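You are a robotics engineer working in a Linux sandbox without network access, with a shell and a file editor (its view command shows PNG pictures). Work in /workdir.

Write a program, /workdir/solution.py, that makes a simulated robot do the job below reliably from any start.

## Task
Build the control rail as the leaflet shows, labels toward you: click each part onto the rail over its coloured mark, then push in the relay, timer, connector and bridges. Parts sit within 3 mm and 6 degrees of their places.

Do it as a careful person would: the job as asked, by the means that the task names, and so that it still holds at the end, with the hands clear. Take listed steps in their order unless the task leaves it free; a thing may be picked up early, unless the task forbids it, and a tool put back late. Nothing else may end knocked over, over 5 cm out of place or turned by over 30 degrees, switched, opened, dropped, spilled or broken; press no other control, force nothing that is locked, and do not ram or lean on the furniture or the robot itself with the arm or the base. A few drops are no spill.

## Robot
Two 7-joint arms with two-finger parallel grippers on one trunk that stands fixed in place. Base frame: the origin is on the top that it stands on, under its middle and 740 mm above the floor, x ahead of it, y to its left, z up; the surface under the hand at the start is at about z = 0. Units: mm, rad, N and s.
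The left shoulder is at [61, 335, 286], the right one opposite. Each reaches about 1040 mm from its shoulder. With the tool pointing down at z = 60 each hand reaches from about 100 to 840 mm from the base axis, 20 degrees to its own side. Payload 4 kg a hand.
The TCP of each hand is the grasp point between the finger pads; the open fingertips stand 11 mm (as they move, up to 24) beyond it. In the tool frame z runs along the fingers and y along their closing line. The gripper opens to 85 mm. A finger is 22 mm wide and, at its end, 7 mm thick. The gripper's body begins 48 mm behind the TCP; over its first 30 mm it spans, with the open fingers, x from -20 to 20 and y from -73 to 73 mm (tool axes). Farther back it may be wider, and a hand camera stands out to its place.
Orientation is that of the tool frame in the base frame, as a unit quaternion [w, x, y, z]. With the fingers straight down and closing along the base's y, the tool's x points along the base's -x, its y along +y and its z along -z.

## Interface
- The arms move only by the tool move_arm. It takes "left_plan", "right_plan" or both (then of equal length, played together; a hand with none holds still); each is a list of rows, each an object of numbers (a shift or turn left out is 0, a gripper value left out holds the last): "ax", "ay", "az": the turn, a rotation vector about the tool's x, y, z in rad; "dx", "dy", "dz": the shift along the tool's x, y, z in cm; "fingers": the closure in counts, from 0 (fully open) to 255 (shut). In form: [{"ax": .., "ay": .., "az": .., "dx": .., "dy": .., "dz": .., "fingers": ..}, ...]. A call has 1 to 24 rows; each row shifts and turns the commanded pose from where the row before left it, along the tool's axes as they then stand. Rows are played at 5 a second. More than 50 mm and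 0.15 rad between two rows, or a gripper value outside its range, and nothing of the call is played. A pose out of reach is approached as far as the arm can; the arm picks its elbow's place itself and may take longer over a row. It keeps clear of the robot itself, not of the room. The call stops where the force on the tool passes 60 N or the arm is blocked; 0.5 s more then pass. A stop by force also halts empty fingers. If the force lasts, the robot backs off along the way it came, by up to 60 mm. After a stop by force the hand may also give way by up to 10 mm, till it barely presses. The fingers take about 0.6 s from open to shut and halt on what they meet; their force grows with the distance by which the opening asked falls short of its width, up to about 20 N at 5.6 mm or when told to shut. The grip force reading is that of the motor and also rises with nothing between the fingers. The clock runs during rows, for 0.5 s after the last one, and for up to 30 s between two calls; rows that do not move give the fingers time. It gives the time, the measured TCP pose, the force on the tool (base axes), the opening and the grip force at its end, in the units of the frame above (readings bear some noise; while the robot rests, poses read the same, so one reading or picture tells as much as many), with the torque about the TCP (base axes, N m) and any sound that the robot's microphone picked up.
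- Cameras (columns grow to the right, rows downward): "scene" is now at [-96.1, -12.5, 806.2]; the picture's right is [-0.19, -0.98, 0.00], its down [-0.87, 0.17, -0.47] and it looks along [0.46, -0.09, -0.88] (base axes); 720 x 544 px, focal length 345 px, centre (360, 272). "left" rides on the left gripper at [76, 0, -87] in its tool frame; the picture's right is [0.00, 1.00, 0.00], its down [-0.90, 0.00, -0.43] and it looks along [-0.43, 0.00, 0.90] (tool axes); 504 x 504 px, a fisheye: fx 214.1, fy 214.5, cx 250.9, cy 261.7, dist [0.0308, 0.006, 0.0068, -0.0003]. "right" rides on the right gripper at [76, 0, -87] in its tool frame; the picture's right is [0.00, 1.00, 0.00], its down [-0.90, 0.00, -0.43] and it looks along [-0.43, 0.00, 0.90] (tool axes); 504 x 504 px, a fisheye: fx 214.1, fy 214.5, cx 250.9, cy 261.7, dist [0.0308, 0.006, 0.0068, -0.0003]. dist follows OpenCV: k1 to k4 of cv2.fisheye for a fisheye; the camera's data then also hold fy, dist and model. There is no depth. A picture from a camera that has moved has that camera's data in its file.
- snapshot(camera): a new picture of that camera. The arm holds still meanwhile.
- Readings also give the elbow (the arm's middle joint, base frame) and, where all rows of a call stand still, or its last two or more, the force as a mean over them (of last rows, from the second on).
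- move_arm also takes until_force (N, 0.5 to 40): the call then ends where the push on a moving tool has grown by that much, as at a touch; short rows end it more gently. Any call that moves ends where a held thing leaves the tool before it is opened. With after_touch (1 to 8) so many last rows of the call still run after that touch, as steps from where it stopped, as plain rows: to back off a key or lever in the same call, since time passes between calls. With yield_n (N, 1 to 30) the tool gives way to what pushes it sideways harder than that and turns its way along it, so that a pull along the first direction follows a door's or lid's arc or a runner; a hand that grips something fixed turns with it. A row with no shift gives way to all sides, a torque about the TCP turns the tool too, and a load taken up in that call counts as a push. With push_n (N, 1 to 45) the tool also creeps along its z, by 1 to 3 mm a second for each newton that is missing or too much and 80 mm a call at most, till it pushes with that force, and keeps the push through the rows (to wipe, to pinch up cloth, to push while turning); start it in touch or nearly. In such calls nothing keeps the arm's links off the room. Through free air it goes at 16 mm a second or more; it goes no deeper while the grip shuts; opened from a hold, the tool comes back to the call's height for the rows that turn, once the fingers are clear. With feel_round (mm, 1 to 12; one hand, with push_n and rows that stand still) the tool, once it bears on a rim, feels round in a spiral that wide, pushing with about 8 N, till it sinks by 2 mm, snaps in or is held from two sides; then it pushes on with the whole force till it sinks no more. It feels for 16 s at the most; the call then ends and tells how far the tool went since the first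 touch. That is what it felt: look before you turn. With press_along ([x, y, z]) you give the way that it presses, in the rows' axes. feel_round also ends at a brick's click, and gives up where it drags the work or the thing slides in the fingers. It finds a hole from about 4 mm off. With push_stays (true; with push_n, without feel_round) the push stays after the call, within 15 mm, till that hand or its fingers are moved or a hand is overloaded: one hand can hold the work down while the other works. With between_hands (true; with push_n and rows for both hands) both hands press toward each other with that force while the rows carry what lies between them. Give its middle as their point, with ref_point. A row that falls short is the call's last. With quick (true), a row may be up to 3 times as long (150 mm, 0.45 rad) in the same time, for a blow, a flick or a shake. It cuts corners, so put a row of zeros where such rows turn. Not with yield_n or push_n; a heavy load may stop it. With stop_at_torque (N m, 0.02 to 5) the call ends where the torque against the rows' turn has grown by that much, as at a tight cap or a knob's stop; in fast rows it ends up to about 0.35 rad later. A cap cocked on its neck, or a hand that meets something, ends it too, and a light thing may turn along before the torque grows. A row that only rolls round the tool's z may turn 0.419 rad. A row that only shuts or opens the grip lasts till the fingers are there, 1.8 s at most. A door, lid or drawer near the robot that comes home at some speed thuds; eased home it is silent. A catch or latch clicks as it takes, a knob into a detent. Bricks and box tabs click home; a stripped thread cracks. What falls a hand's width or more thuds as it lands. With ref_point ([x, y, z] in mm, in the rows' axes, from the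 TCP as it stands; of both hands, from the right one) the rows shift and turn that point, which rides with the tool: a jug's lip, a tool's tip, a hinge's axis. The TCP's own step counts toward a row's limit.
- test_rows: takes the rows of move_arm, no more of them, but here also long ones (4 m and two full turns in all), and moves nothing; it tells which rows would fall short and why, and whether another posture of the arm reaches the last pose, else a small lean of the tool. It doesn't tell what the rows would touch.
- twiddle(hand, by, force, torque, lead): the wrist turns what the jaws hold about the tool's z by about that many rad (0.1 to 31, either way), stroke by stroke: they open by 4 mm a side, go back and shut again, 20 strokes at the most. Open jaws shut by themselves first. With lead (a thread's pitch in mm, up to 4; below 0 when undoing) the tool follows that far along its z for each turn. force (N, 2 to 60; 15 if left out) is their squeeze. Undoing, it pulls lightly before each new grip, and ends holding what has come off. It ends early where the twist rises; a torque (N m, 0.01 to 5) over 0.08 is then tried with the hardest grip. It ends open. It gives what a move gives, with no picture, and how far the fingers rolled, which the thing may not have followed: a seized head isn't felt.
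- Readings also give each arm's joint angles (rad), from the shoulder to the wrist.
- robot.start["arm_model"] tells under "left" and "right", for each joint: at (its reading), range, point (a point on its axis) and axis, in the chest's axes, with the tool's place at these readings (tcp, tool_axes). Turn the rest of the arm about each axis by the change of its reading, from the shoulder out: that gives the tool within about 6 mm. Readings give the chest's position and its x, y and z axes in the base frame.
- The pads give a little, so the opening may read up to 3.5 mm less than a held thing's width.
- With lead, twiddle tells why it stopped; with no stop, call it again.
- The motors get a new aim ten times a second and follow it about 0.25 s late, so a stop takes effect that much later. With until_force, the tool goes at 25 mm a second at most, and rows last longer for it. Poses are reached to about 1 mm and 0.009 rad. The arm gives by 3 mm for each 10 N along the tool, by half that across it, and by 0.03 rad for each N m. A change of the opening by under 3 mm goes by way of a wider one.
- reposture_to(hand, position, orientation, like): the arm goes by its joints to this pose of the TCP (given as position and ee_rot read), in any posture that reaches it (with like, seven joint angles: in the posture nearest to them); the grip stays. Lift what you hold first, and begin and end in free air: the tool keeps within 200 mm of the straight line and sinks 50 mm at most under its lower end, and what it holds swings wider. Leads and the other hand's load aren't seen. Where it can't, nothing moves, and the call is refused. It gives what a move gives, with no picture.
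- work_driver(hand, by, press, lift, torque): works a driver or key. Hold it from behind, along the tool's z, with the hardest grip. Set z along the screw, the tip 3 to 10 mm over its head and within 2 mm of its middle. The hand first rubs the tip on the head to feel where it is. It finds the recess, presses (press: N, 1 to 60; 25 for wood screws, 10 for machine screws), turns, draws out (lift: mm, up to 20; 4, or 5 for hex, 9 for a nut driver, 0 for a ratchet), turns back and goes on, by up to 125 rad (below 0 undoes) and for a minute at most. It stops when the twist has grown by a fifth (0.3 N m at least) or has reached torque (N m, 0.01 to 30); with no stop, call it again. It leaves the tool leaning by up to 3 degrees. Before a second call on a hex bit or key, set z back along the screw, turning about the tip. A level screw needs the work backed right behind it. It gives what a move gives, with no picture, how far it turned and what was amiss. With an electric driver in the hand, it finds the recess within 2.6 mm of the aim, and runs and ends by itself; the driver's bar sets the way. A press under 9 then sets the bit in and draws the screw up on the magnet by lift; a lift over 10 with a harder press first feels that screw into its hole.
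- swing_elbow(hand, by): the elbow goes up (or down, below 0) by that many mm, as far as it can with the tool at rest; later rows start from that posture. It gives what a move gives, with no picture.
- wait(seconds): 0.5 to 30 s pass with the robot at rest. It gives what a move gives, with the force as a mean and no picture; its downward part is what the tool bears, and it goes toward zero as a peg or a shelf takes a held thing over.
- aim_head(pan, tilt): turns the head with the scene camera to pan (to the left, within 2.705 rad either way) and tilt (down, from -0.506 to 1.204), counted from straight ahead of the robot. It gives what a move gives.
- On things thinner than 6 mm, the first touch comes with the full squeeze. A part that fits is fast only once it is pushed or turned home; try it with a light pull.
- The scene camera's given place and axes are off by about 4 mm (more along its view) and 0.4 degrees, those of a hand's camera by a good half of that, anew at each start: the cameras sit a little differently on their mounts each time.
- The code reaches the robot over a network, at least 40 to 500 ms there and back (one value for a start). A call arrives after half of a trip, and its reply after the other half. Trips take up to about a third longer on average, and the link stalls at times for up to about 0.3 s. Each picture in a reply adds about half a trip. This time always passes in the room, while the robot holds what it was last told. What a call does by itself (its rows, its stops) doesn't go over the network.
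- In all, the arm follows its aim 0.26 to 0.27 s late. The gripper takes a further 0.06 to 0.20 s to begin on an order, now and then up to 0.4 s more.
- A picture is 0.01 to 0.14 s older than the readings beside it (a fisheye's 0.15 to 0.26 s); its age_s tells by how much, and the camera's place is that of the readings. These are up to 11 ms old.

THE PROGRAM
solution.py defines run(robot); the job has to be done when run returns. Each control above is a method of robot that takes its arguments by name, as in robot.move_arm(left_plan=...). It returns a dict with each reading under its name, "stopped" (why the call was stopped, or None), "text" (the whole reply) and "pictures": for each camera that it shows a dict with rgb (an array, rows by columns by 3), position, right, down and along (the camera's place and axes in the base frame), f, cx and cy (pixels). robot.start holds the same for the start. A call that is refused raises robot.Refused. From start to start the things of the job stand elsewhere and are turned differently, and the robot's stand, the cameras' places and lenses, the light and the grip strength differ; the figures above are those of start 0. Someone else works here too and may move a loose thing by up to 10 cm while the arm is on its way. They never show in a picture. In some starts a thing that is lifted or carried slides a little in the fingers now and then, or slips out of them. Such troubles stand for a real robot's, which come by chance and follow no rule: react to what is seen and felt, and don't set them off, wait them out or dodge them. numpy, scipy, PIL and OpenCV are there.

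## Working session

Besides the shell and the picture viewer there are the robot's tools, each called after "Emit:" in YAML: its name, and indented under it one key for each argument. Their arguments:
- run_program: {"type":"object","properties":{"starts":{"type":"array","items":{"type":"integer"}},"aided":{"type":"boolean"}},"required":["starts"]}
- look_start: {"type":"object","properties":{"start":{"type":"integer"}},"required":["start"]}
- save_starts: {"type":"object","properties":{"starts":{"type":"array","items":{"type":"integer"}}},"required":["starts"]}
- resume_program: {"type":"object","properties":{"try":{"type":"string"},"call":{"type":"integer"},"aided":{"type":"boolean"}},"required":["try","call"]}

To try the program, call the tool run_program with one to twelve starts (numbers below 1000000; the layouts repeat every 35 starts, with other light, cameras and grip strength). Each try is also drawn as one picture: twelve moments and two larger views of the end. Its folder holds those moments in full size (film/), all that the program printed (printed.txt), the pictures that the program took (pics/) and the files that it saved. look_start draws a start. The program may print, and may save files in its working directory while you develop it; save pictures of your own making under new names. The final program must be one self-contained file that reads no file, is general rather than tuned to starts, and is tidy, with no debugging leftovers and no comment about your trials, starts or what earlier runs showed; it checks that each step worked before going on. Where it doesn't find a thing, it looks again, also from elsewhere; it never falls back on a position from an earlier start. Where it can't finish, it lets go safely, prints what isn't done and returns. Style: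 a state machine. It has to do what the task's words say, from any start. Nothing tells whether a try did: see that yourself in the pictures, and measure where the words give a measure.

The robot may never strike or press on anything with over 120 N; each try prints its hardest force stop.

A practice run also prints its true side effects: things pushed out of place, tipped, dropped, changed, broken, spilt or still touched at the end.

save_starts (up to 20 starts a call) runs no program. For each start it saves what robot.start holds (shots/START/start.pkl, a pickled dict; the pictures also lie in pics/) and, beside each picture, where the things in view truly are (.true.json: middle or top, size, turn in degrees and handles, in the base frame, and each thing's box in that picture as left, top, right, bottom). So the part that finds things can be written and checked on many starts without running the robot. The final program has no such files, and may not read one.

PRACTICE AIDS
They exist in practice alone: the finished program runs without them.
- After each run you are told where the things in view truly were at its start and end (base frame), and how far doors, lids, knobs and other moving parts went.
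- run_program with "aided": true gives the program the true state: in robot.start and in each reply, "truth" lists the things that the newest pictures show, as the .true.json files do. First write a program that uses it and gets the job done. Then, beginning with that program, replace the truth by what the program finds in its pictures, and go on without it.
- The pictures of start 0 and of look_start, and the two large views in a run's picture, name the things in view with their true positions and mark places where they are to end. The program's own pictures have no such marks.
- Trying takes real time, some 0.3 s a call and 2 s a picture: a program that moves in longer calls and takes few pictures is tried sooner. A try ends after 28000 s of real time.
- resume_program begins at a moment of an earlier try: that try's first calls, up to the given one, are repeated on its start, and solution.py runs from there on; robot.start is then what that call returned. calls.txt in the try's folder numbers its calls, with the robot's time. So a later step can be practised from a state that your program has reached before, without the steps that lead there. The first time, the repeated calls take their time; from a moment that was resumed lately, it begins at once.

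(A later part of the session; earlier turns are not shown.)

```bash
cd /workdir; cat > dev/base1.py <<'E'
import math, pickle, time
import numpy as np
from scipy.spatial.transform import Rotation as Rot
np.set_printoptions(precision=2,suppress=True,linewidth=160)
def pose(p=(0,0,0),R=np.eye(3)):
    T=np.eye(4); T[:3,:3]=R; T[:3,3]=p; return T
def Rz(a): return Rot.from_euler('z',a,degrees=True).as_matrix()
def Ry(a): return Rot.from_euler('y',a,degrees=True).as_matrix()
def Rx(a): return Rot.from_euler('x',a,degrees=True).as_matrix()
DOWN=np.diag([-1.,1.,-1.])
def down(p,yaw=0,pitch=0,roll=0): return pose(p,Rz(yaw)@Ry(-pitch)@Rx(roll)@DOWN)
inv=np.linalg.inv
def tipz(gap): return 11+math.sqrt(57.3**2-(gap/2-5.3)**2)-43.7
def counts(gap): return int(np.clip((85.2-gap)/0.334,0,255))
def wrap(a): return (a+np.pi)%(2*np.pi)-np.pi
def note(r):
    keep=[l for l in r['text'].split('\n') if not any(l.startswith(k) for k in('time','left_','right_','chest','head','left joints','right joints'))]
    return ' | '.join(keep)
def zyz(M):
    b=np.arccos(np.clip(M[...,2,2],-1,1)); return np.arctan2(M[...,1,2],M[...,0,2]),b,np.arctan2(M[...,2,1],-M[...,2,0])
class Arm:
    def __init__(s,bot,h):
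        s.b=bot;s.h=h; s.side=1 if h=='left' else -1
        s.S=np.array([60,330*s.side,285.7]); s.lim=np.array(bot.r.start['arm_model'][h]['range'])
        s.sg=np.array([-1,1,1,1,1,1,1]) if h=='left' else np.array([1,1,-1,1,-1,1,-1])
        s.cmd=s.T
    def __getitem__(s,k): return s.b.last[s.h+'_'+k]
    @property
    def T(s):
        q=s['ee_rot']; return pose(s['position'],Rot.from_quat([q[1],q[2],q[3],q[0]]).as_matrix())
    @property
    def q(s): return np.array(s['joint angles'])
    def postures(s,T):
        W=T[:3,3]-309.5*T[:3,2]; d=W-s.S; L=np.linalg.norm(d); d=d/L
        if not 250<L<725: return []
        a=(420.8**2-314.4**2+L*L)/(2*L); r=math.sqrt(420.8**2-a*a)
        u=np.array([0,0,1.])-d*d[2]; u/=np.linalg.norm(u); v=np.cross(d,u); out=[]
        for psi in np.radians(np.arange(-70,71,5)):
            E=s.S+a*d+r*(u*math.cos(psi)+v*math.sin(psi)); z=(E-s.S)/420.8; f=(W-E)/314.4
            y=np.cross(z,f); q4=math.atan2(np.linalg.norm(y),z@f); y/=np.linalg.norm(y)
            U=np.stack([np.cross(y,z),y,z],1); F=np.stack([np.cross(y,f),y,f],1)
            A=np.array(zyz(U)); B=np.array(zyz(F.T@T[:3,:3]@np.diag([-1.,-1,1])))
            for fa in(0,1):
                for fb in(0,1):
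                    aa=A*[1,-1,1]+[np.pi,0,np.pi] if fa else A; bb=B*[1,-1,1]+[np.pi,0,np.pi] if fb else B
                    q=wrap(np.r_[aa,q4,bb]*s.sg)
                    m=min((q-s.lim[:,0]).min(),(s.lim[:,1]-q).min())
                    if m>0.08: out.append((abs(psi)+2*fa+2*fb+3*max(0,.4-m)+max(0,-E[1]-520)/30,q,E))
        return sorted(out,key=lambda o:o[0])
    def jump(s,T):
        P=s.postures(T); q=Rot.from_matrix(T[:3,:3]).as_quat(); t0=s.b.last['time']
        if not P: print('no posture',T[:3,3]); return False
        try: s.b.last=r=s.b.r.reposture_to(hand=s.h,position=[float(x) for x in T[:3,3]],orientation=[float(q[i]) for i in(3,0,1,2)],like=[float(x) for x in P[0][1]])
        except s.b.r.Refused as e: print('refused',T[:3,3],e); return False
        s.cmd=T.copy(); s.report('jump',T,t0); print('    like',P[0][1],'got',s.q,'E',P[0][2],s['elbow'])
        if r['stopped']: s.cmd=s.T
        return True
    def report(s,w,T,t0):
        M=s.T; print(w,s.h,T[:3,3],'err',M[:3,3]-T[:3,3],np.degrees(Rot.from_matrix(M[:3,:3]@T[:3,:3].T).as_rotvec()),'dt %.1f'%(s.b.last['time']-t0),'F',s['force'],'M',s['torque'],'gap',s['finger_gap'],note(s.b.last))
    def rows(s,A,B,step=48,fingers=None):
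        rv=Rot.from_matrix(A[:3,:3].T@B[:3,:3]).as_rotvec(); d=B[:3,3]-A[:3,3]
        n=max(1,math.ceil(np.linalg.norm(d)/step),math.ceil(np.linalg.norm(rv)/0.145)); R=A[:3,:3]; out=[]
        for i in range(n):
            row=dict(zip(('dx','dy','dz','ax','ay','az'),map(float,np.r_[R.T@d/n/10,rv/n])))
            if fingers is not None: row['fingers']=fingers
            out.append(row); R=R@Rot.from_rotvec(rv/n).as_matrix()
        return out
    def go(s,T,step=48,fingers=None,still=0,**k):
        rows=s.rows(s.cmd,T,step,fingers)+[{}]*still; t0=s.b.last['time']
        for i in range(0,len(rows),24):
            s.b.last=r=s.b.r.move_arm(**{s.h+'_plan':rows[i:i+24]},**k)
            if r['stopped']: break
        s.report('go',T,t0)
        if r['stopped'] and 'line' in r['stopped']:
            d=T[:3,3]-s.cmd[:3,3]; d/=np.linalg.norm(d); s.cmd=pose(s.cmd[:3,3]+d*(d@(s.T[:3,3]-s.cmd[:3,3])),T[:3,:3])
        elif r['stopped'] or 'measured one' in r['text']: s.cmd=s.T
        else: s.cmd=T.copy()
        return r
    def by(s,d,**k): return s.go(pose(d)@s.cmd,**k)
    def test(s,T):
        rv=Rot.from_matrix(s.cmd[:3,:3].T@T[:3,:3]).as_rotvec(); d=s.cmd[:3,:3].T@(T[:3,3]-s.cmd[:3,3])/10
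        r=s.b.r.test_rows(**{s.h+'_plan':[dict(zip(('dx','dy','dz','ax','ay','az'),map(float,np.r_[d,rv])))]}); print('test',{k:v for k,v in r.items() if k not in('truth',)}); return r
    def grip(s,gap):
        t0=s.b.last['time']; s.b.last=r=s.b.r.move_arm(**{s.h+'_plan':[{'fingers':counts(gap)}]}); print('grip',gap,s['finger_gap'],s['grip_force'],'F',s['force'],'dt %.1f'%(r['time']-t0),note(r)); return r
    def servo(s,T,steps=(8,4,2,0),d=(0,0,1)):
        bias=np.eye(4)
        for h in steps:
            G=pose(np.array(d)*h)@T; s.go(G@bias); bias=inv(s.T)@s.cmd
    def shot(s,name):
        r=s.b.r.snapshot(camera=s.h); c=dict(r['pictures'][s.h]); T=s.T; c['tcp'],c['R']=T[:3,3],T[:3,:3]; c['gap']=s['finger_gap']; c['truth']=r.get('truth'); c['hand']=s.h; c['q']=s.q
        c['other']=(s.b.L if s.h=='right' else s.b.R).T
        pickle.dump(c,open(name+'.pkl','wb')); return c
class Bot:
    def __init__(s,robot):
        s.r=robot; s.last=robot.start; s.L=Arm(s,'left'); s.R=Arm(s,'right')
def lookpose(target,dist,az,el,above=25):
    d=Rz(az)@np.array([math.cos(math.radians(el)),0,-math.sin(math.radians(el))])
    T=down([0,0,0],az,90-el+above-25.6)
    T[:3,3]=np.array(target,float)-dist*d-T[:3,:3]@np.array([76,0,-87.]); return T
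E
cat > dev/ex4.py <<'E'
def pick(A,x,y,yaw,top,w,off=0,depth=14):
    T=down([x,y,top-depth+tipz(w)],yaw)@pose([off,0,0])
    A.jump(pose([0,0,110])@T); A.go(pose([0,0,20])@T,fingers=counts(w+16)); A.servo(T,(8,0)); A.grip(0); G=inv(A.T)@pose([x,y,0],Rz(yaw)); A.by([0,0,110]); return G
def put(A,G,u,dv=0,w=36,n=7,name=''):
    T=pose([310+dv,-75-u,13.5],Rz(90))@inv(G)
    A.jump(pose([0,0,90])@T); A.servo(T,(20,12,8)); A.shot(name+'_hover')
    A.by([0,0,-12],step=2,until_force=4)
    for i in range(n):
        r=A.by([0,0,-2],still=2)
        if 'click' in r['text']: break
    A.shot(name+'_in')
def run(robot):
    b=Bot(robot); L,R=b.L,b.R
    L.jump(down([350,400,300],45))
    G=pick(R,559,-338,161,56,56); put(R,G,-86.4,name='psu')
    R.by([0,0,6],still=2); R.by([0,0,4],still=2);R.by([0,0,2],still=2); R.grip(72); R.by([0,0,100])
    G=pick(R,418,0,57,46,36,5); put(R,G,3.2,name='g1')
    R.by([0,0,3],still=2)
    for i in range(3): R.by([0,-1,0],still=2)
    R.by([0,3,0],still=2); R.grip(50); R.by([0,0,100])
    G=pick(R,410,74,136,46,36,5); put(R,G,15.6,dv=1.2,name='g2'); R.by([0,0,3]); R.grip(50); R.by([0,0,100])
    G=pick(R,459,-74,-11,46,36,5); put(R,G,52.8,dv=-2,name='b1'); R.by([0,0,3]); R.grip(50); R.by([0,0,100]); R.grip(85); R.shot('end')
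    R.test(pose([0,0,-300])@R.cmd)
E
cat dev/base1.py dev/ex4.py > solution.py
```

```text
(no output)
```

Emit:
run_program:
  starts: [0,35]
  aided: true

```text
start 0: the program ran to its end; ended at 181 s after 102 calls; force stops 0; side effects: none; picture: runs/007_start0/film.png
truly, at the start (base frame, mm): red bridge middle [204.0, 44.0, 5.0], turned 40.0 degrees; red bridge middle [221.0, -127.0, 5.0], turned -22.0 degrees; blue bridge middle [297.0, 101.0, 5.0], turned -19.0 degrees; power supply middle [559.0, -338.0, 28.0], turned 161.0 degrees; circuit breaker middle [210.0, -528.0, 32.0], turned -61.0 degrees; black relay socket middle [525.0, -505.0, 14.0], turned 105.0 degrees; teal timer socket middle [435.0, -514.0, 14.0], turned 66.0 degrees; grey rail terminal middle [410.0, 74.0, 23.0], turned -44.0 degrees; grey rail terminal middle [418.0, 0.0, 23.0], turned 57.0 degrees; grey rail terminal middle [58.0, 147.0, 23.0], turned 50.0 degrees; grey rail terminal middle [517.0, 315.0, 23.0], turned -43.0 degrees; blue rail terminal middle [459.0, -74.0, 23.0], turned -11.0 degrees; blue rail terminal middle [431.0, 367.0, 23.0], turned 151.0 degrees; green rail terminal middle [328.0, 405.0, 23.0], turned 170.0 degrees; green rail terminal middle [166.0, 227.0, 23.0], turned -102.0 degrees; end stop middle [549.0, 191.0, 19.0], turned 48.0 degrees
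truly, at the end (base frame, mm): red bridge middle [204.0, 44.0, 5.0], turned 40.0 degrees; red bridge middle [221.0, -127.0, 5.0], turned -22.0 degrees; blue bridge middle [297.0, 101.0, 5.0], turned -19.0 degrees; power supply middle [310.0, 12.0, 42.0], turned 90.0 degrees; black relay socket middle [525.0, -505.0, 14.0], turned 105.0 degrees; teal timer socket middle [435.0, -514.0, 14.0], turned 66.0 degrees; grey rail terminal middle [310.0, -90.0, 37.0], turned -90.0 degrees; grey rail terminal middle [310.0, -78.0, 37.0], turned 90.0 degrees; grey rail terminal middle [58.0, 147.0, 23.0], turned 50.0 degrees; grey rail terminal middle [517.0, 315.0, 23.0], turned -43.0 degrees; blue rail terminal middle [310.0, -127.0, 37.0], turned 90.0 degrees; blue rail terminal middle [431.0, 367.0, 23.0], turned 151.0 degrees; green rail terminal middle [328.0, 405.0, 23.0], turned 170.0 degrees; green rail terminal middle [166.0, 227.0, 23.0], turned -102.0 degrees; end stop middle [549.0, 191.0, 19.0], turned 48.0 degrees; orange relay middle [130.0, -265.0, 18.0], turned 10.0 degrees
 1.4 F [0.5, 0.2, -0.6] M [0.02, 0.02, 0.04] gap 36.0 
jump right [ 307.7  -132.03  159.5 ] err [0.2  0.13 0.2 ] [ 0.24 -0.08  0.35] dt 14.2 F [-0.1, -0.4, -0.6] M [0.01, 0.0, -0.01] gap 36.0 
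    like [ 0.67  0.24  0.    2.14  0.    0.77 -2.25] got [ 0.71  0.23  0.04  2.14 -0.02  0.77 -2.22] E [ 136.84 -268.59  694.84] [137.6, -270.2, 695.7]
go right [ 307.7  -132.03   89.5 ] err [-0.5  -0.47 -0.8 ] [ 0.24 -0.08  0.35] dt 1.2 F [0.8, -0.3, -0.6] M [0.01, -0.02, 0.01] gap 36.0 
go right [ 308.21 -131.57   82.3 ] err [ 0.09 -0.73 -0.2 ] [-0.08 -0.08  0.04] dt 1.0 F [-0.7, 0.3, 0.0] M [0.01, 0.01, -0.03] gap 36.0 
go right [ 307.61 -131.3    77.7 ] err [-0.51 -0.6  -1.2 ] [ 0.   -0.16 -0.1 ] dt 1.0 F [-0.6, -0.3, -0.7] M [0.01, -0.02, 0.01] gap 36.0 
go right [ 307.61 -131.3    65.7 ] err [-0.11 -0.4   9.7 ] [ 0.   -0.16 -0.1 ] dt 1.9 F [-1.4, -0.2, 0.8] M [0.01, 0.01, -0.02] gap 36.0 stopped in row 3 (right hand): the force on the tool changed by as much as was asked; the commanded pose now lies on the row's line, as far along as the tool got
go right [ 307.61 -131.3    73.4 ] err [ 0.09 -0.2   1.9 ] [ 0.08 -0.41 -0.1 ] dt 1.4 F [-1.1, -0.2, 4.7] M [-0.03, -0.07, 0.01] gap 36.0 
go right [ 307.61 -131.3    71.4 ] err [ 1.79 -0.3   0.1 ] [ 0.08 -0.57 -0.26] dt 1.5 F [2.6, -0.8, 1.2] M [-0.05, -0.16, 0.04] gap 36.0 
go right [ 307.61 -131.3    69.4 ] err [1.79 0.2  1.1 ] [-0.   -0.65 -0.34] dt 1.4 F [3.6, -0.9, 2.0] M [-0.06, -0.12, -0.01] gap 36.0 
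go right [ 307.61 -131.3    67.4 ] err [ 2.49 -0.9   2.1 ] [-0.   -0.49 -0.26] dt 1.4 F [3.4, -3.3, 4.5] M [-0.07, -0.03, 0.06] gap 36.0 heard: snap
go right [ 307.61 -131.3    65.4 ] err [ 2.49 -1.    4.1 ] [ 0.16 -0.49 -0.26] dt 1.4 F [3.2, -4.2, 10.2] M [-0.04, 0.0, 0.05] gap 36.0 
go right [ 307.61 -131.3    63.4 ] err [ 2.49 -1.    6.  ] [ 0.16 -0.49 -0.26] dt 1.5 F [2.7, -6.7, 15.2] M [-0.04, 0.02, 0.11] gap 36.0 
go right [ 307.61 -131.3    61.4 ] err [ 2.49 -1.    8.  ] [ 0.24 -0.57 -0.26] dt 1.4 F [1.1, -5.5, 20.9] M [0.01, -0.04, 0.07] gap 36.0 
go right [ 307.61 -131.3    64.4 ] err [ 2.39 -1.    5.  ] [ 0.24 -0.73 -0.26] dt 1.5 F [3.5, -3.8, 12.2] M [-0.01, -0.06, 0.07] gap 36.0 
grip 50 49.8 0.1 F [-0.4, 0.3, -0.1] dt 1.6 
go right [ 307.61 -131.3   164.4 ] err [-0.21  0.   -0.1 ] [-0.08 -0.24 -0.26] dt 1.5 F [-0.1, 0.0, -0.3] M [0.01, -0.05, 0.01] gap 49.8 
grip 85 85.1 0.1 F [0.1, 0.4, -0.2] dt 1.4 
test {'stopped': None, 'text': 'every row is in reach', 'every row is in reach': '', 'pictures': {}}

start 35: the program ran to its end; ended at 156 s after 102 calls; force stops 0; side effects: none; picture: runs/007_start35/film.png
truly, at the start (base frame, mm): red bridge middle [204.0, 44.0, 5.0], turned 40.0 degrees; red bridge middle [221.0, -127.0, 5.0], turned -22.0 degrees; blue bridge middle [297.0, 101.0, 5.0], turned -19.0 degrees; power supply middle [559.0, -338.0, 28.0], turned 161.0 degrees; circuit breaker middle [210.0, -528.0, 32.0], turned -61.0 degrees; black relay socket middle [525.0, -505.0, 14.0], turned 105.0 degrees; teal timer socket middle [435.0, -514.0, 14.0], turned 66.0 degrees; grey rail terminal middle [410.0, 74.0, 23.0], turned -44.0 degrees; grey rail terminal middle [418.0, 0.0, 23.0], turned 57.0 degrees; grey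 rail terminal middle [58.0, 147.0, 23.0], turned 50.0 degrees; grey rail terminal middle [517.0, 315.0, 23.0], turned -43.0 degrees; blue rail terminal middle [459.0, -74.0, 23.0], turned -11.0 degrees; blue rail terminal middle [431.0, 367.0, 23.0], turned 151.0 degrees; green rail terminal middle [328.0, 405.0, 23.0], turned 170.0 degrees; green rail terminal middle [166.0, 227.0, 23.0], turned -102.0 degrees; end stop middle [549.0, 191.0, 19.0], turned 48.0 degrees
truly, at the end (base frame, mm): red bridge middle [204.0, 44.0, 5.0], turned 40.0 degrees; red bridge middle [221.0, -127.0, 5.0], turned -22.0 degrees; blue bridge middle [297.0, 101.0, 5.0], turned -19.0 degrees; power supply middle [310.0, 12.0, 42.0], turned 90.0 degrees; circuit breaker middle [210.0, -528.0, 32.0], turned -61.0 degrees; black relay socket middle [525.0, -505.0, 14.0], turned 105.0 degrees; teal timer socket middle [435.0, -514.0, 14.0], turned 66.0 degrees; grey rail terminal middle [310.0, -90.0, 37.0], turned -90.0 degrees; grey rail terminal middle [310.0, -78.0, 37.0], turned 90.0 degrees; grey rail terminal middle [58.0, 147.0, 23.0], turned 50.0 degrees; grey rail terminal middle [517.0, 315.0, 23.0], turned -43.0 degrees; blue rail terminal middle [310.0, -127.0, 37.0], turned 90.0 degrees; blue rail terminal middle [431.0, 367.0, 23.0], turned 151.0 degrees; green rail terminal middle [328.0, 405.0, 23.0], turned 170.0 degrees; green rail terminal middle [166.0, 227.0, 23.0], turned -102.0 degrees; end stop middle [549.0, 191.0, 19.0], turned 48.0 degrees
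  -0.85] [ 0.12  0.1  -0.03] dt 1.2 F [1.0, -0.7, 0.5] M [0.02, -0.02, 0.01] gap 36.3 
jump right [ 307.07 -132.46  160.3 ] err [0.33 0.16 0.1 ] [ 0.26 -0.15 -0.14] dt 14.0 F [0.7, -0.2, -0.3] M [0.0, -0.01, -0.01] gap 36.3 
    like [ 0.67  0.23  0.    2.13 -0.    0.78 -2.24] got [ 0.68  0.23  0.01  2.14 -0.01  0.77 -2.23] E [ 136.62 -269.01  694.95] [140.8, -275.1, 697.9]
go right [ 307.07 -132.46   90.3 ] err [2.73 0.06 1.2 ] [ 0.1  -0.15 -0.14] dt 1.0 F [-0.5, 0.1, 0.6] M [0.02, 0.01, -0.04] gap 36.3 
go right [ 304.34 -132.53   81.11] err [ 1.06 -0.27  1.09] [ 0.21 -0.29 -0.27] dt 1.0 F [0.3, 0.6, 0.2] M [0.0, 0.02, 0.0] gap 36.3 
go right [ 306.01 -132.2    77.21] err [1.69 1.3  1.19] [-0.1   0.13  0.16] dt 0.8 F [0.5, 0.6, -0.9] M [-0.01, 0.01, 0.01] gap 36.3 
go right [ 306.01 -132.2    65.21] err [ 0.89  0.8  11.39] [-0.1   0.13  0.16] dt 1.3 F [0.0, 0.4, -0.7] M [0.0, -0.03, 0.02] gap 36.3 stopped in row 3 (right hand): the force on the tool changed by as much as was asked; the commanded pose now lies on the row's line, as far along as the tool got
go right [ 306.01 -132.2    74.6 ] err [0.59 0.5  1.8 ] [ 0.15 -0.12  0.16] dt 1.2 F [-0.7, 0.3, 5.3] M [0.05, -0.07, 0.0] gap 36.3 
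go right [ 306.01 -132.2    72.6 ] err [0.69 0.4  3.7 ] [ 0.23 -0.2   0.16] dt 1.2 F [-1.1, 0.0, 8.9] M [0.02, -0.1, -0.04] gap 36.3 
go right [ 306.01 -132.2    70.6 ] err [0.59 0.4  5.5 ] [ 0.23 -0.52  0.16] dt 1.2 F [-1.1, -0.7, 14.1] M [0.04, -0.23, 0.02] gap 36.3 
go right [ 306.01 -132.2    68.6 ] err [0.59 1.1  7.3 ] [-0.01 -0.6   0.16] dt 1.2 F [-0.9, -2.7, 17.6] M [-0.02, -0.28, -0.04] gap 36.3 
go right [ 306.01 -132.2    66.6 ] err [-0.51  0.9   7.5 ] [ 0.23 -0.52  0.16] dt 1.2 F [-4.2, -1.1, 21.4] M [0.05, -0.28, 0.0] gap 36.7 
go right [ 306.01 -132.2    64.6 ] err [-0.81  1.3   8.3 ] [ 0.31 -0.44  0.32] dt 1.2 F [-6.3, -0.5, 24.4] M [0.09, -0.22, 0.03] gap 36.9 
go right [ 306.01 -132.2    62.6 ] err [3.69 0.   5.1 ] [ 0.15 -0.28 -0.08] dt 1.2 F [5.2, -6.4, 13.1] M [-0.01, 0.01, 0.0] gap 35.7 heard: snap
go right [ 306.01 -132.2    65.6 ] err [3.69 0.   2.  ] [ 0.15 -0.28 -0.17] dt 1.0 F [8.1, -4.3, 4.3] M [-0.06, -0.04, 0.01] gap 35.7 
grip 50 50.0 0.1 F [0.9, 0.1, -0.5] dt 1.8 
go right [ 306.01 -132.2   165.6 ] err [-2.61 -1.7   0.  ] [ 0.15 -0.28 -0.08] dt 1.2 F [0.3, 0.3, -0.3] M [-0.01, 0.04, 0.03] gap 50.0 
grip 85 84.9 0.1 F [-0.1, -0.3, 0.1] dt 1.2 
test {'stopped': None, 'text': 'every row is in reach', 'every row is in reach': '', 'pictures': {}}
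```

```bash
cd /workdir; ls -la --time-style=full-iso runs/007_start0/psu_hover.pkl runs/007_start35/psu_hover.pkl runs/007_start*/printed.txt; cut -c1-175 runs/007_start0/printed.txt | head -82
```

```text
-rw-r--r-- 1 agent agent  13722 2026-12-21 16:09:23.394354364 +0000 runs/007_start0/printed.txt
-rw-r--r-- 1 agent agent 765245 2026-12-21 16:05:50.971231639 +0000 runs/007_start0/psu_hover.pkl
-rw-r--r-- 1 agent agent  13707 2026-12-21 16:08:47.582354712 +0000 runs/007_start35/printed.txt
-rw-r--r-- 1 agent agent 765245 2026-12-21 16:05:47.272240107 +0000 runs/007_start35/psu_hover.pkl
jump left [350. 400. 300.] err [ 0.5 -0.1  0. ] [-0.19  0.17  0.03] dt 5.4 F [-0.4, 0.8, 0.2] M [0.0, -0.02, -0.01] gap 85.0 
    like [-1.81  0.06 -1.63  1.89  0.06  1.26  2.51] got [-1.5   0.12 -1.36  1.86  0.12  1.26  2.46] E [ 54.22 354.22 705.76] [53.4, 377.1, 704.3]
jump right [ 559.   -338.    171.91] err [ 0.3  -0.1   0.49] [-0.23  0.04 -0.11] dt 8.9 F [0.5, 0.1, 0.1] M [0.0, -0.01, -0.01] gap 85.1 
    like [-0.02  0.57  0.    1.53  0.    1.04 -0.32] got [-0.02  0.57 -0.01  1.52  0.01  1.04 -0.32] E [ 287.41 -333.65  639.74] [286.8, -342.1, 640.8]
go right [ 559.   -338.     81.91] err [0.7  0.9  0.09] [-0.23  0.04 -0.11] dt 1.7 F [-0.6, 0.9, 0.3] M [-0.01, 0.0, -0.01] gap 72.3 
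go right [ 559.   -338.     69.91] err [ 0.6  -0.3   0.29] [-0.23  0.04 -0.11] dt 1.0 F [-0.7, 0.0, 1.2] M [0.0, 0.0, -0.03] gap 72.0 
go right [ 558.4  -337.7    61.62] err [0.1  0.1  0.98] [ 0.11 -0.02 -0.23] dt 1.1 F [-0.3, -1.6, 0.4] M [0.06, -0.01, -0.01] gap 72.0 
grip 0 56.0 19.8 F [0.2, 0.1, 0.6] dt 1.9 
go right [ 558.4  -337.7   171.62] err [-0.6   0.2   0.28] [ 0.09 -0.13 -0.11] dt 1.4 F [-0.5, 0.0, -1.0] M [0.0, 0.04, 0.02] gap 56.0 
jump right [310.63  11.72 166.2 ] err [ 0.57 -0.42 -0.1 ] [ 0.06 -0.13  0.32] dt 7.4 F [0.3, 0.9, -2.0] M [0.0, -0.03, 0.04] gap 56.0 
    like [ 0.94  0.43  0.    1.8   0.01  0.91 -2.52] got [ 0.95  0.43  0.02  1.81 -0.    0.9  -2.5 ] E [ 162.68 -188.79  668.57] [167.5, -191.5, 668.3]
go right [310.63  11.72  96.2 ] err [0.47 0.18 0.1 ] [ 0.06 -0.13 -0.16] dt 1.2 F [0.6, 0.4, -1.5] M [0.0, 0.01, -0.03] gap 56.0 
go right [310.16  11.54  88.1 ] err [-0.26  0.06 -0.5 ] [ 0.03 -0.18  0.  ] dt 1.0 F [-0.2, -0.8, -1.4] M [0.04, -0.03, 0.02] gap 56.0 
go right [310.89  11.66  84.7 ] err [ 0.11  0.34 -0.2 ] [ 0.01 -0.22 -0.16] dt 1.0 F [0.1, 0.5, -0.9] M [0.0, 0.02, 0.01] gap 56.0 
go right [310.89  11.66  72.7 ] err [-0.89  0.14  3.2 ] [ 0.09 -0.14 -0.16] dt 2.5 F [-2.0, 0.4, -1.9] M [0.11, -0.08, 0.0] gap 56.0 heard: snap | stopped in row 6 (right hand
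go right [310.89  11.66  73.9 ] err [-0.89  0.24  2.  ] [ 0.09 -0.14 -0.16] dt 1.5 F [-2.9, -0.8, 1.0] M [0.05, -0.03, -0.01] gap 56.0 
go right [310.89  11.66  71.9 ] err [-0.89  0.24  4.  ] [ 0.09 -0.14 -0.16] dt 1.4 F [-3.3, -0.7, 5.6] M [0.01, -0.06, -0.06] gap 56.0 
go right [310.89  11.66  69.9 ] err [-0.89  0.24  6.  ] [ 0.01 -0.22 -0.16] dt 1.4 F [-4.5, -1.9, 10.9] M [-0.03, 0.0, -0.04] gap 56.0 
go right [310.89  11.66  67.9 ] err [-0.89  0.24  8.  ] [ 0.01 -0.22 -0.16] dt 1.4 F [-4.8, -2.6, 12.5] M [-0.06, 0.04, -0.04] gap 56.0 
go right [310.89  11.66  65.9 ] err [-0.79  0.24  9.8 ] [ 0.09  0.02 -0.16] dt 1.5 F [-4.9, -5.1, 18.7] M [-0.06, 0.21, 0.0] gap 56.0 
go right [310.89  11.66  63.9 ] err [-0.89  0.74 10.8 ] [ 0.09  0.02 -0.16] dt 1.4 F [-5.0, -4.0, 18.9] M [-0.06, 0.2, -0.04] gap 56.0 
go right [310.89  11.66  61.9 ] err [-0.69  1.04 10.6 ] [ 0.17 -0.06 -0.16] dt 1.4 F [-6.4, -3.0, 19.6] M [-0.04, 0.19, 0.03] gap 56.0 
go right [310.89  11.66  67.9 ] err [-0.69  1.04  4.5 ] [ 0.17 -0.06 -0.16] dt 1.9 F [-3.5, -0.4, 4.6] M [0.04, 0.11, -0.02] gap 56.0 
go right [310.89  11.66  71.9 ] err [-0.69  1.04  0.5 ] [ 0.17 -0.06 -0.16] dt 1.4 F [-2.0, 2.0, -2.4] M [0.07, 0.07, -0.05] gap 56.0 
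go right [310.89  11.66  73.9 ] err [-0.69  1.04 -1.5 ] [ 0.17 -0.06 -0.16] dt 1.4 F [-2.2, 2.8, -6.9] M [0.12, 0.06, -0.03] gap 56.0 
grip 72 72.2 0.0 F [-0.5, -0.1, 0.0] dt 1.7 
go right [310.89  11.66 173.9 ] err [ 0.61 -0.36  0.3 ] [ 0.25 -0.14 -0.16] dt 1.4 F [-0.8, 0.6, 0.0] M [0.0, 0.01, 0.01] gap 72.2 
jump right [415.28  -4.19 165.17] err [-0.08  0.39  0.13] [ 0.16 -0.05 -0.13] dt 2.1 F [-0.1, -0.2, 0.8] M [0.02, 0.0, 0.03] gap 72.2 
    like [ 1.03  0.58  0.45  1.6  -0.29  1.03 -2.64] got [ 1.03  0.57  0.46  1.62 -0.28  1.02 -2.64] E [ 178.43 -131.7   637.44] [183.4, -137.5, 638.3]
go right [415.28  -4.19  75.17] err [0.02 0.29 1.13] [ 0.16 -0.05 -0.03] dt 1.7 F [-0.1, 0.3, 0.4] M [0.01, 0.01, -0.03] gap 52.5 
go right [415.28  -4.19  63.17] err [ 0.22 -0.51  0.93] [ 0.26  0.01 -0.13] dt 1.0 F [0.5, -0.4, 0.7] M [0.04, -0.02, -0.01] gap 52.5 
go right [415.05  -3.69  54.25] err [0.05 0.09 0.95] [-0.05  0.1  -0.15] dt 1.1 F [-0.1, 0.3, -0.5] M [0.02, -0.01, -0.01] gap 52.5 
grip 0 36.0 19.7 F [1.1, -0.6, 0.0] dt 1.4 
go right [415.05  -3.69 164.25] err [-0.45  0.19  1.25] [-0.05  0.1  -0.15] dt 1.4 F [-0.3, 0.1, -0.3] M [0.02, 0.0, 0.01] gap 36.0 
jump right [309.61 -82.74 158.6 ] err [-0.41 -0.16 -0.1 ] [ 0.15 -0.07  0.19] dt 2.2 F [1.1, -0.1, -0.2] M [-0.03, -0.02, 0.0] gap 36.0 
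    like [ 0.79  0.31  0.    2.04  0.01  0.8  -2.36] got [ 0.79  0.3   0.01  2.04  0.    0.8  -2.35] E [ 149.5  -240.56  687.03] [153.0, -243.3, 687.2]
go right [309.61 -82.74  88.6 ] err [ 0.49  0.24 -0.4 ] [-0.09  0.01  0.03] dt 1.2 F [-0.8, 0.9, -0.1] M [0.0, -0.05, -0.01] gap 36.0 
go right [309.12 -82.99  81.  ] err [-0.02  0.09 -0.2 ] [-0.11 -0.06  0.05] dt 1.0 F [0.5, -0.5, -0.7] M [-0.03, 0.01, 0.01] gap 36.0 
go right [309.64 -82.83  76.8 ] err [-0.04  0.33 -0.4 ] [-0.12 -0.13  0.08] dt 1.0 F [0.4, -0.4, -0.2] M [0.03, -0.03, -0.02] gap 36.0 
go right [309.64 -82.83  64.8 ] err [0.46 0.23 4.  ] [-0.12 -0.13  0.08] dt 2.6 F [-0.9, -0.1, -0.2] M [-0.03, -0.02, 0.02] gap 36.0 heard: snap | stopped in row 6 (right hand
go right [309.64 -82.83  66.8 ] err [0.46 0.23 2.  ] [-0.12 -0.13  0.08] dt 1.4 F [-0.3, -1.3, 5.6] M [-0.02, 0.0, 0.0] gap 36.0 
go right [309.64 -82.83  64.8 ] err [0.36 0.23 3.9 ] [-0.12 -0.13  0.08] dt 1.4 F [0.1, -2.0, 9.6] M [-0.04, 0.05, 0.01] gap 36.0 
go right [309.64 -82.83  62.8 ] err [0.46 0.23 5.9 ] [-0.04 -0.05  0.08] dt 1.5 F [-0.3, -3.5, 15.1] M [-0.01, 0.06, 0.05] gap 36.0 
go right [309.64 -82.83  60.8 ] err [0.46 0.23 7.9 ] [-0.04 -0.21  0.08] dt 1.4 F [-1.0, -3.5, 20.1] M [-0.07, 0.05, 0.0] gap 36.0 
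go right [309.64 -82.83  58.8 ] err [0.36 0.43 7.9 ] [ 0.12 -0.05 -0.  ] dt 1.4 F [-1.1, -4.3, 19.1] M [0.05, 0.11, -0.06] gap 36.0 
go right [309.64 -82.83  56.8 ] err [0.46 0.43 9.9 ] [ 0.12 -0.05 -0.  ] dt 1.5 F [-1.4, -5.0, 24.1] M [-0.02, 0.15, -0.06] gap 36.0 
go right [309.64 -82.83  54.8 ] err [ 0.46  0.43 11.9 ] [ 0.12 -0.05 -0.  ] dt 1.4 F [-1.6, -6.4, 29.2] M [0.03, 0.19, -0.08] gap 36.0 
go right [309.64 -82.83  57.8 ] err [0.46 0.43 8.9 ] [ 0.12 -0.05 -0.  ] dt 1.8 F [-0.4, -2.7, 21.4] M [0.0, 0.14, 0.0] gap 36.0 
go right [309.64 -83.83  57.8 ] err [0.46 1.43 8.9 ] [ 0.12 -0.05 -0.  ] dt 1.4 F [-1.4, -3.2, 22.4] M [0.06, 0.08, -0.04] gap 36.0 
go right [309.64 -84.83  57.8 ] err [0.46 2.43 8.9 ] [ 0.28 -0.05  0.08] dt 1.5 F [-2.5, -1.2, 21.1] M [0.04, 0.17, -0.03] gap 36.0 
go right [309.64 -85.83  57.8 ] err [0.46 3.33 8.9 ] [ 0.28 -0.05  0.24] dt 1.4 F [-2.2, 1.1, 21.6] M [0.07, 0.21, -0.01] gap 36.0 
go right [309.64 -82.83  57.8 ] err [0.46 0.43 8.9 ] [ 0.2  -0.13  0.08] dt 1.4 F [-0.3, -2.5, 21.3] M [0.1, 0.12, 0.03] gap 36.0 
grip 50 50.0 0.1 F [-0.2, -0.1, -0.1] dt 1.8 
go right [309.64 -82.83 157.8 ] err [-0.64 -0.17  0.2 ] [ 0.28 -0.21  0.08] dt 1.5 F [0.4, 0.0, -1.0] M [-0.02, 0.02, -0.06] gap 50.0 
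jump right [413.6   70.53 165.17] err [ 0.2  -0.23 -0.07] [ 0.09  0.21 -0.05] dt 3.1 F [0.7, 0.3, 0.5] M [0.01, -0.01, -0.02] gap 50.0 
    like [ 0.85  0.65  0.    1.4   0.    1.09 -1.62] got [ 0.85  0.65  0.01  1.4  -0.01  1.09 -1.61] E [ 229.1  -138.46  620.05] [234.5, -139.0, 621.0]
go right [413.6   70.53  75.17] err [-0.1  -1.03 -0.67] [-0.26 -0.02 -0.05] dt 1.8 F [0.4, -0.4, 0.1] M [-0.02, -0.03, 0.0] gap 52.1 
go right [413.6   70.53  63.17] err [ 0.2  -0.73 -0.07] [-0.26 -0.02 -0.05] dt 1.0 F [-0.2, -0.6, -0.6] M [-0.02, -0.02, 0.03] gap 52.1 
go right [413.39  71.25  55.25] err [ 0.61 -0.65 -0.25] [-0.09 -0.21 -0.1 ] dt 1.0 F [0.8, -0.7, -1.1] M [0.0, 0.0, 0.03] gap 52.1 
grip 0 36.1 19.8 F [0.2, 0.0, 0.8] dt 2.0 
go right [413.39  71.25 165.25] err [-0.19 -0.15  0.25] [-0.09 -0.21 -0.1 ] dt 1.4 F [0.3, 0.0, -0.6] M [-0.01, 0.01, 0.0] gap 36.1 
jump right [311.32 -95.62 158.7 ] err [-0.02 -0.18 -0.3 ] [ 0.18 -0.23  0.21] dt 3.1 F [0.3, 0.2, 0.0] M [-0.02, -0.03, -0.01] gap 36.1 
    like [ 0.75  0.29  0.    2.06  0.    0.79 -2.33] got [ 0.78  0.28  0.03  2.07 -0.01  0.78 -2.31] E [ 146.91 -248.46  689.27] [148.5, -253.2, 689.7]
go right [311.32 -95.62  88.7 ] err [-1.12  0.02 -0.6 ] [ 0.18 -0.23  0.21] dt 1.2 F [0.0, -0.4, 0.1] M [-0.01, -0.01, 0.0] gap 36.1 
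go right [312.45 -95.65  81.3 ] err [-0.45 -0.15 -0.8 ] [-0.12  0.19 -0.14] dt 1.0 F [0.5, -0.4, -0.5] M [0.01, 0.01, 0.01] gap 36.1 
go right [311.77 -95.47  77.5 ] err [-0.57 -0.13 -0.9 ] [-0.1  -0.04 -0.01] dt 1.1 F [-0.3, -0.7, -0.5] M [-0.01, 0.02, -0.03] gap 36.1 
go right [311.77 -95.47  65.5 ] err [-0.67 -0.73  6.8 ] [-0.02  0.2  -0.01] dt 2.2 F [-2.1, 0.3, 0.4] M [0.01, 0.1, 0.0] gap 36.1 stopped in row 5 (right hand): the force on t
go right [311.77 -95.47  70.3 ] err [-0.77 -0.13  1.2 ] [-0.02  0.36  0.07] dt 1.4 F [-2.7, 0.6, 2.1] M [-0.06, 0.19, 0.0] gap 36.1 
go right [311.77 -95.47  68.3 ] err [-1.17 -0.13  1.5 ] [-0.1   0.28  0.07] dt 1.4 F [-2.5, -1.8, 4.3] M [-0.06, 0.16, -0.06] gap 36.1 
go right [311.77 -95.47  66.3 ] err [-1.77 -0.03  2.6 ] [-0.1   0.12  0.07] dt 1.5 F [-4.2, -2.0, 7.0] M [-0.01, 0.08, -0.02] gap 36.1 heard: snap
go right [311.77 -95.47  64.3 ] err [-1.77 -0.13  4.6 ] [-0.02  0.2   0.07] dt 1.4 F [-4.5, -3.9, 12.5] M [0.01, 0.12, 0.05] gap 36.1 
go right [311.77 -95.47  62.3 ] err [-1.77 -0.13  6.6 ] [0.06 0.12 0.07] dt 1.4 F [-5.1, -4.8, 17.8] M [0.03, 0.17, 0.0] gap 36.1 
go right [311.77 -95.47  60.3 ] err [-1.67 -0.13  7.8 ] [0.06 0.12 0.23] dt 1.4 F [-6.0, -5.4, 21.2] M [0.01, 0.19, 0.08] gap 36.1 
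go right [311.77 -95.47  58.3 ] err [-1.47  0.07  8.2 ] [0.22 0.28 0.23] dt 1.5 F [-7.2, -2.8, 23.2] M [-0.06, 0.29, 0.06] gap 36.1 
go right [311.77 -95.47  61.3 ] err [-1.57  0.07  5.2 ] [0.14 0.36 0.23] dt 1.4 F [-4.8, -1.8, 16.2] M [0.04, 0.25, 0.12] gap 36.1 
grip 50 49.9 0.0 F [-0.4, 0.7, 0.4] dt 1.9 
go right [311.77 -95.47 161.3 ] err [ 0.13  0.07 -0.2 ] [ 0.14 -0.29  0.31] dt 1.4 F [1.3, 0.1, 0.1] M [-0.01, 0.01, -0.02] gap 49.9 
jump right [454.09 -73.05 165.17] err [-0.29 -0.25  0.33] [0.01 0.11 0.09] dt 14.4 F [-0.2, 0.4, 0.2] M [-0.02, 0.01, -0.02] gap 49.9 
    like [0.58 0.52 0.   1.64 0.   0.98 2.37] got [ 0.54  0.52 -0.06  1.64  0.03  0.98  2.35] E [ 235.74 -215.41  650.47] [244.4, -226.2, 650.4]
go right [454.09 -73.05  75.17] err [-0.99 -0.85  0.73] [ 0.01  0.11 -0.02] dt 1.8 F [-0.8, 0.0, 0.5] M [0.0, 0.0, -0.03] gap 52.0 
go right [454.09 -73.05  63.17] err [-0.59 -0.35  0.03] [ 0.01  0.11 -0.02] dt 1.0 F [0.0, -0.3, -0.4] M [0.01, 0.0, -0.01] gap 52.0 
go right [454.68 -72.69  55.15] err [ 0.22 -0.11  0.45] [ 0.02  0.23 -0.04] dt 1.0 F [0.0, 0.1, -0.6] M [0.0, -0.05, 0.01] gap 52.0 
```

```bash
cd /workdir; cut -c1-175 runs/007_start35/printed.txt | head -82 | grep -v "like\|jump"
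```

```text
go right [ 559.   -338.     81.91] err [0.3  2.2  0.19] [ 0.15  0.21 -0.  ] dt 1.0 F [0.3, 0.6, 0.8] M [0.02, 0.02, 0.05] gap 72.4 
go right [ 559.   -338.     69.91] err [-0.2   0.9  -0.01] [ 0.15  0.21 -0.11] dt 0.8 F [-0.2, -0.3, 0.5] M [0.0, 0.0, -0.01] gap 72.0 
go right [ 559.2  -338.9    61.93] err [-0.5   0.6  -0.13] [-0.26 -0.19 -0.11] dt 0.8 F [-0.9, -0.5, -0.1] M [0.04, 0.04, -0.01] gap 72.0 
grip 0 56.3 32.0 F [-1.2, -0.3, 0.5] dt 1.8 
go right [ 559.2  -338.9   171.93] err [-3.7   1.7  -0.73] [-0.24 -0.08 -0.11] dt 1.2 F [0.3, -0.6, -1.7] M [-0.01, 0.02, -0.01] gap 56.3 
go right [309.59  11.68  95.6 ] err [-0.69  0.62 -1.6 ] [-0.14  0.22  0.16] dt 1.2 F [0.1, -1.3, -1.3] M [-0.08, 0.01, 0.01] gap 56.3 
go right [310.26  11.06  89.2 ] err [-0.86  0.34 -0.7 ] [ 0.13 -0.12 -0.16] dt 0.8 F [-0.9, -0.4, -1.0] M [0.04, -0.02, 0.03] gap 56.3 
go right [310.46  11.34  84.3 ] err [-0.36  0.26 -0.6 ] [-0.01  0.1  -0.  ] dt 0.8 F [-0.5, 0.7, -0.2] M [0.03, 0.04, 0.01] gap 56.3 
go right [310.46  11.34  72.3 ] err [-0.06  0.26  3.4 ] [ 0.23 -0.14 -0.  ] dt 2.0 F [-1.6, -0.3, -1.2] M [0.13, -0.21, 0.0] gap 56.3 heard: snap | stopped in row 6 (right han
go right [310.46  11.34  73.7 ] err [-0.06  0.26  2.  ] [ 0.23 -0.14 -0.  ] dt 1.2 F [-0.6, -1.5, -0.3] M [0.11, -0.12, -0.01] gap 56.3 
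go right [310.46  11.34  71.7 ] err [-0.06  0.26  4.  ] [ 0.15 -0.06 -0.  ] dt 1.2 F [-4.3, -1.7, 4.9] M [0.12, -0.12, -0.01] gap 56.3 
go right [310.46  11.34  69.7 ] err [-0.06  0.26  6.  ] [ 0.15 -0.06 -0.  ] dt 1.2 F [-4.3, -2.6, 9.5] M [0.05, -0.13, -0.06] gap 56.3 
go right [310.46  11.34  67.7 ] err [-0.06  0.26  8.  ] [ 0.15 -0.06 -0.  ] dt 1.2 F [-3.5, -4.2, 13.3] M [0.04, -0.09, 0.03] gap 56.3 
go right [310.46  11.34  65.7 ] err [-0.06  0.26 10.  ] [ 0.07  0.02 -0.  ] dt 1.2 F [-4.2, -4.4, 16.8] M [-0.02, 0.0, -0.01] gap 56.3 
go right [310.46  11.34  63.7 ] err [-0.06  0.36 12.  ] [0.07 0.02 0.16] dt 1.2 F [-3.9, -4.9, 18.9] M [-0.01, 0.02, -0.02] gap 56.3 
go right [310.46  11.34  61.7 ] err [-0.06  0.36 14.  ] [0.07 0.02 0.16] dt 1.2 F [-5.2, -6.0, 23.7] M [-0.01, 0.06, 0.02] gap 56.3 
go right [310.46  11.34  67.7 ] err [-0.06  0.36  8.  ] [0.07 0.02 0.16] dt 1.4 F [-2.9, -3.8, 13.0] M [-0.01, -0.02, 0.0] gap 56.3 
go right [310.46  11.34  71.7 ] err [-0.06  0.26  4.  ] [0.07 0.02 0.16] dt 1.2 F [-1.4, -1.6, 4.5] M [0.09, -0.13, 0.02] gap 56.3 
go right [310.46  11.34  73.7 ] err [-0.06  0.26  2.  ] [ 0.23 -0.14  0.16] dt 1.2 F [-1.2, 1.9, -0.1] M [0.08, -0.08, 0.0] gap 56.3 
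grip 72 72.3 0.1 F [-0.3, -0.5, -0.1] dt 1.0 
go right [310.46  11.34 173.7 ] err [ 2.54 -0.44  1.5 ] [ 0.15 -0.06 -0.  ] dt 1.4 F [-0.1, 0.3, -0.8] M [0.01, 0.02, -0.01] gap 72.3 
go right [415.28  -4.19  75.17] err [-0.58  2.99 -3.17] [-0.21  0.15  0.13] dt 1.0 F [-0.8, -0.3, 0.0] M [0.02, 0.02, 0.01] gap 52.6 
go right [415.28  -4.19  63.17] err [ 0.62  2.09 -2.17] [-0.21  0.15  0.13] dt 0.8 F [-0.3, 0.2, 1.0] M [-0.02, 0.02, 0.01] gap 52.6 
go right [414.64  -6.29  57.34] err [ 0.76  1.69 -2.44] [0.15 0.21 0.26] dt 0.8 F [-0.4, 0.4, -0.1] M [0.0, -0.03, 0.0] gap 52.6 
grip 0 35.9 32.1 F [0.0, 1.0, 0.3] dt 1.2 
go right [414.64  -6.29 167.34] err [ 0.16  2.39 -2.84] [0.15 0.21 0.26] dt 1.4 F [-0.4, -1.1, -0.2] M [-0.02, -0.02, -0.01] gap 35.9 
go right [310.58 -83.31  89.7 ] err [-2.18 -2.39  0.8 ] [ 0.14  0.16 -0.05] dt 1.0 F [-0.3, -0.8, 1.1] M [0.02, 0.0, 0.0] gap 35.9 
go right [312.75 -80.92  80.9 ] err [-3.25 -0.98  0.4 ] [ 0.12  0.15 -0.02] dt 0.8 F [0.5, 0.4, -0.5] M [0.05, -0.02, -0.02] gap 35.9 
go right [313.83 -82.33  77.3 ] err [-1.83 -1.07 -0.  ] [-0.07 -0.01  0.02] dt 0.8 F [0.2, 0.3, -0.1] M [-0.01, -0.01, 0.0] gap 35.9 
go right [313.83 -82.33  65.3 ] err [-2.13 -1.37  8.5 ] [0.02 0.39 0.02] dt 1.5 F [-2.6, 0.7, 0.9] M [0.05, 0.14, 0.02] gap 35.9 stopped in row 4 (right hand): the force on th
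go right [313.83 -82.33  71.8 ] err [-2.13 -1.47  1.8 ] [0.02 0.39 0.18] dt 1.2 F [-3.1, 0.2, 2.7] M [0.01, 0.24, 0.01] gap 35.9 
go right [313.83 -82.33  69.8 ] err [-3.43 -1.07  0.  ] [-0.07  0.31  0.18] dt 1.2 F [-5.6, -1.7, 2.2] M [0.08, 0.13, 0.06] gap 35.9 heard: snap
go right [313.83 -82.33  67.8 ] err [-3.43 -1.07  2.  ] [0.02 0.39 0.18] dt 1.2 F [-7.7, -3.7, 6.4] M [0.09, 0.12, 0.06] gap 35.9 
go right [313.83 -82.33  65.8 ] err [-3.33 -1.07  4.  ] [0.02 0.39 0.18] dt 1.2 F [-9.4, -4.0, 12.5] M [0.03, 0.15, 0.02] gap 35.9 
go right [313.83 -82.33  63.8 ] err [-3.33 -1.07  5.9 ] [0.02 0.39 0.18] dt 1.2 F [-8.3, -3.4, 16.8] M [0.01, 0.19, 0.01] gap 35.9 
go right [313.83 -82.33  61.8 ] err [-3.33 -1.07  7.9 ] [0.02 0.39 0.18] dt 1.2 F [-9.8, -4.0, 22.4] M [-0.01, 0.26, 0.0] gap 35.9 
go right [313.83 -82.33  59.8 ] err [-3.33 -1.17  9.9 ] [0.02 0.39 0.18] dt 1.2 F [-10.3, -5.1, 28.3] M [0.03, 0.28, -0.03] gap 35.9 
go right [313.83 -82.33  62.8 ] err [-3.33 -1.17  6.9 ] [0.02 0.39 0.18] dt 1.4 F [-9.5, -3.9, 21.9] M [0.05, 0.26, 0.01] gap 35.9 
go right [313.83 -83.33  62.8 ] err [-3.33 -0.17  6.9 ] [0.02 0.39 0.18] dt 1.2 F [-9.2, -3.2, 18.0] M [0.05, 0.21, -0.03] gap 35.9 
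go right [313.83 -84.33  62.8 ] err [-3.33  0.83  6.9 ] [0.02 0.39 0.18] dt 1.2 F [-9.0, -2.2, 18.8] M [0.05, 0.22, -0.05] gap 35.9 
go right [313.83 -85.33  62.8 ] err [-3.33  1.83  6.9 ] [0.18 0.39 0.18] dt 1.2 F [-9.5, -0.2, 19.2] M [0.02, 0.24, -0.08] gap 35.9 
go right [313.83 -82.33  62.8 ] err [-3.33 -1.17  6.9 ] [0.02 0.39 0.18] dt 1.2 F [-10.0, -3.6, 19.5] M [0.06, 0.21, -0.06] gap 35.9 
grip 50 50.1 0.0 F [0.1, 0.2, 0.3] dt 1.9 
go right [313.83 -82.33 162.8 ] err [0.87 0.43 0.1 ] [ 0.1  -0.18  0.18] dt 1.2 F [0.6, 0.5, 0.5] M [-0.04, 0.03, 0.03] gap 50.1 
go right [413.6   70.53  75.17] err [ 3.4   0.87 -0.07] [ 0.26  0.02 -0.05] dt 1.5 F [0.3, 0.4, 0.3] M [-0.02, 0.0, 0.0] gap 52.1 
go right [413.6   70.53  63.17] err [ 1.3   0.07 -0.97] [ 0.26  0.02 -0.05] dt 0.8 F [-0.1, -0.3, 0.8] M [-0.01, 0.05, 0.0] gap 52.1 
go right [412.29  70.46  56.15] err [ 0.61  0.04 -0.55] [-0.11  0.04 -0.1 ] dt 0.8 F [-0.2, -0.3, 0.2] M [0.02, -0.02, -0.01] gap 52.1 
grip 0 36.1 32.0 F [0.4, -1.0, 0.6] dt 1.8 
go right [412.29  70.46 166.15] err [ 0.61 -2.06  2.35] [-0.06  0.15 -0.1 ] dt 1.2 F [0.6, 0.0, 0.5] M [0.0, -0.01, 0.0] gap 36.1 
go right [310.84 -94.98  89.2 ] err [-0.14  0.48  0.1 ] [ 0.05 -0.24  0.05] dt 1.0 F [0.1, -0.4, -0.3] M [-0.03, -0.06, 0.04] gap 36.1 
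go right [310.98 -95.46  81.1 ] err [-0.08  0.86  0.9 ] [0.1  0.17 0.26] dt 0.8 F [-0.3, -0.1, 0.4] M [-0.05, -0.01, 0.06] gap 36.1 
go right [310.92 -95.84  76.3 ] err [-0.42  0.14  0.1 ] [ 0.14 -0.07 -0.09] dt 0.8 F [-0.2, 0.2, -0.4] M [-0.02, 0.0, -0.03] gap 36.1 
go right [310.92 -95.84  64.3 ] err [-0.52  1.04  7.8 ] [ 0.22  0.02 -0.09] dt 1.6 F [-4.5, 1.0, -1.5] M [0.09, -0.36, 0.15] gap 36.1 heard: snap | stopped in row 4 (right han
go right [310.92 -95.84  70.1 ] err [-0.62  0.94  2.  ] [ 0.14 -0.07 -0.01] dt 1.2 F [-3.5, 1.0, 3.1] M [-0.04, -0.05, -0.07] gap 36.1 
go right [310.92 -95.84  68.1 ] err [-0.62  0.94  4.  ] [ 0.3   0.1  -0.01] dt 1.2 F [-4.6, 0.1, 8.1] M [0.0, 0.05, -0.02] gap 36.1 
go right [310.92 -95.84  66.1 ] err [-0.62  0.94  6.  ] [ 0.3   0.1  -0.01] dt 1.2 F [-5.1, -1.5, 12.5] M [-0.06, 0.0, -0.01] gap 36.1 
go right [310.92 -95.84  64.1 ] err [-0.62  0.94  8.  ] [ 0.3   0.1  -0.01] dt 1.2 F [-5.6, -3.3, 18.5] M [-0.08, 0.04, -0.05] gap 36.1 
go right [310.92 -95.84  62.1 ] err [-0.62  0.94  9.9 ] [ 0.3   0.1  -0.01] dt 1.2 F [-7.5, -3.9, 23.3] M [-0.01, 0.11, -0.01] gap 36.1 
go right [310.92 -95.84  60.1 ] err [-0.52  0.94 11.9 ] [ 0.47  0.1  -0.01] dt 1.2 F [-8.1, -4.2, 27.7] M [-0.04, 0.17, -0.03] gap 36.1 
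go right [310.92 -95.84  58.1 ] err [-0.52  0.94 13.8 ] [ 0.55  0.18 -0.01] dt 1.2 F [-7.9, -5.7, 32.7] M [0.01, 0.25, 0.01] gap 36.1 
go right [310.92 -95.84  61.1 ] err [-0.52  0.94 10.8 ] [ 0.55  0.18 -0.01] dt 1.2 F [-7.4, -5.2, 24.9] M [0.07, 0.19, 0.01] gap 36.1 
grip 50 50.1 0.0 F [0.2, 0.1, 0.0] dt 1.8 
go right [310.92 -95.84 161.1 ] err [-0.92  1.04  0.7 ] [ 0.22  0.02 -0.01] dt 1.2 F [0.5, 1.2, 0.7] M [-0.03, 0.04, 0.0] gap 50.1 
go right [454.09 -73.05  75.17] err [-0.09 -2.65 -1.27] [-0.11  0.01 -0.25] dt 1.7 F [0.2, -0.4, 0.4] M [0.02, 0.0, -0.03] gap 52.1 
go right [454.09 -73.05  63.17] err [ 0.11 -2.55 -2.37] [-0.1   0.13 -0.25] dt 0.8 F [0.2, -0.2, 0.2] M [-0.04, -0.03, 0.01] gap 52.1 
go right [453.97 -70.5   57.55] err [ 0.43 -1.9  -1.05] [ 0.12  0.1  -0.03] dt 0.8 F [0.0, -0.2, -0.1] M [0.02, -0.03, 0.03] gap 52.1 
```

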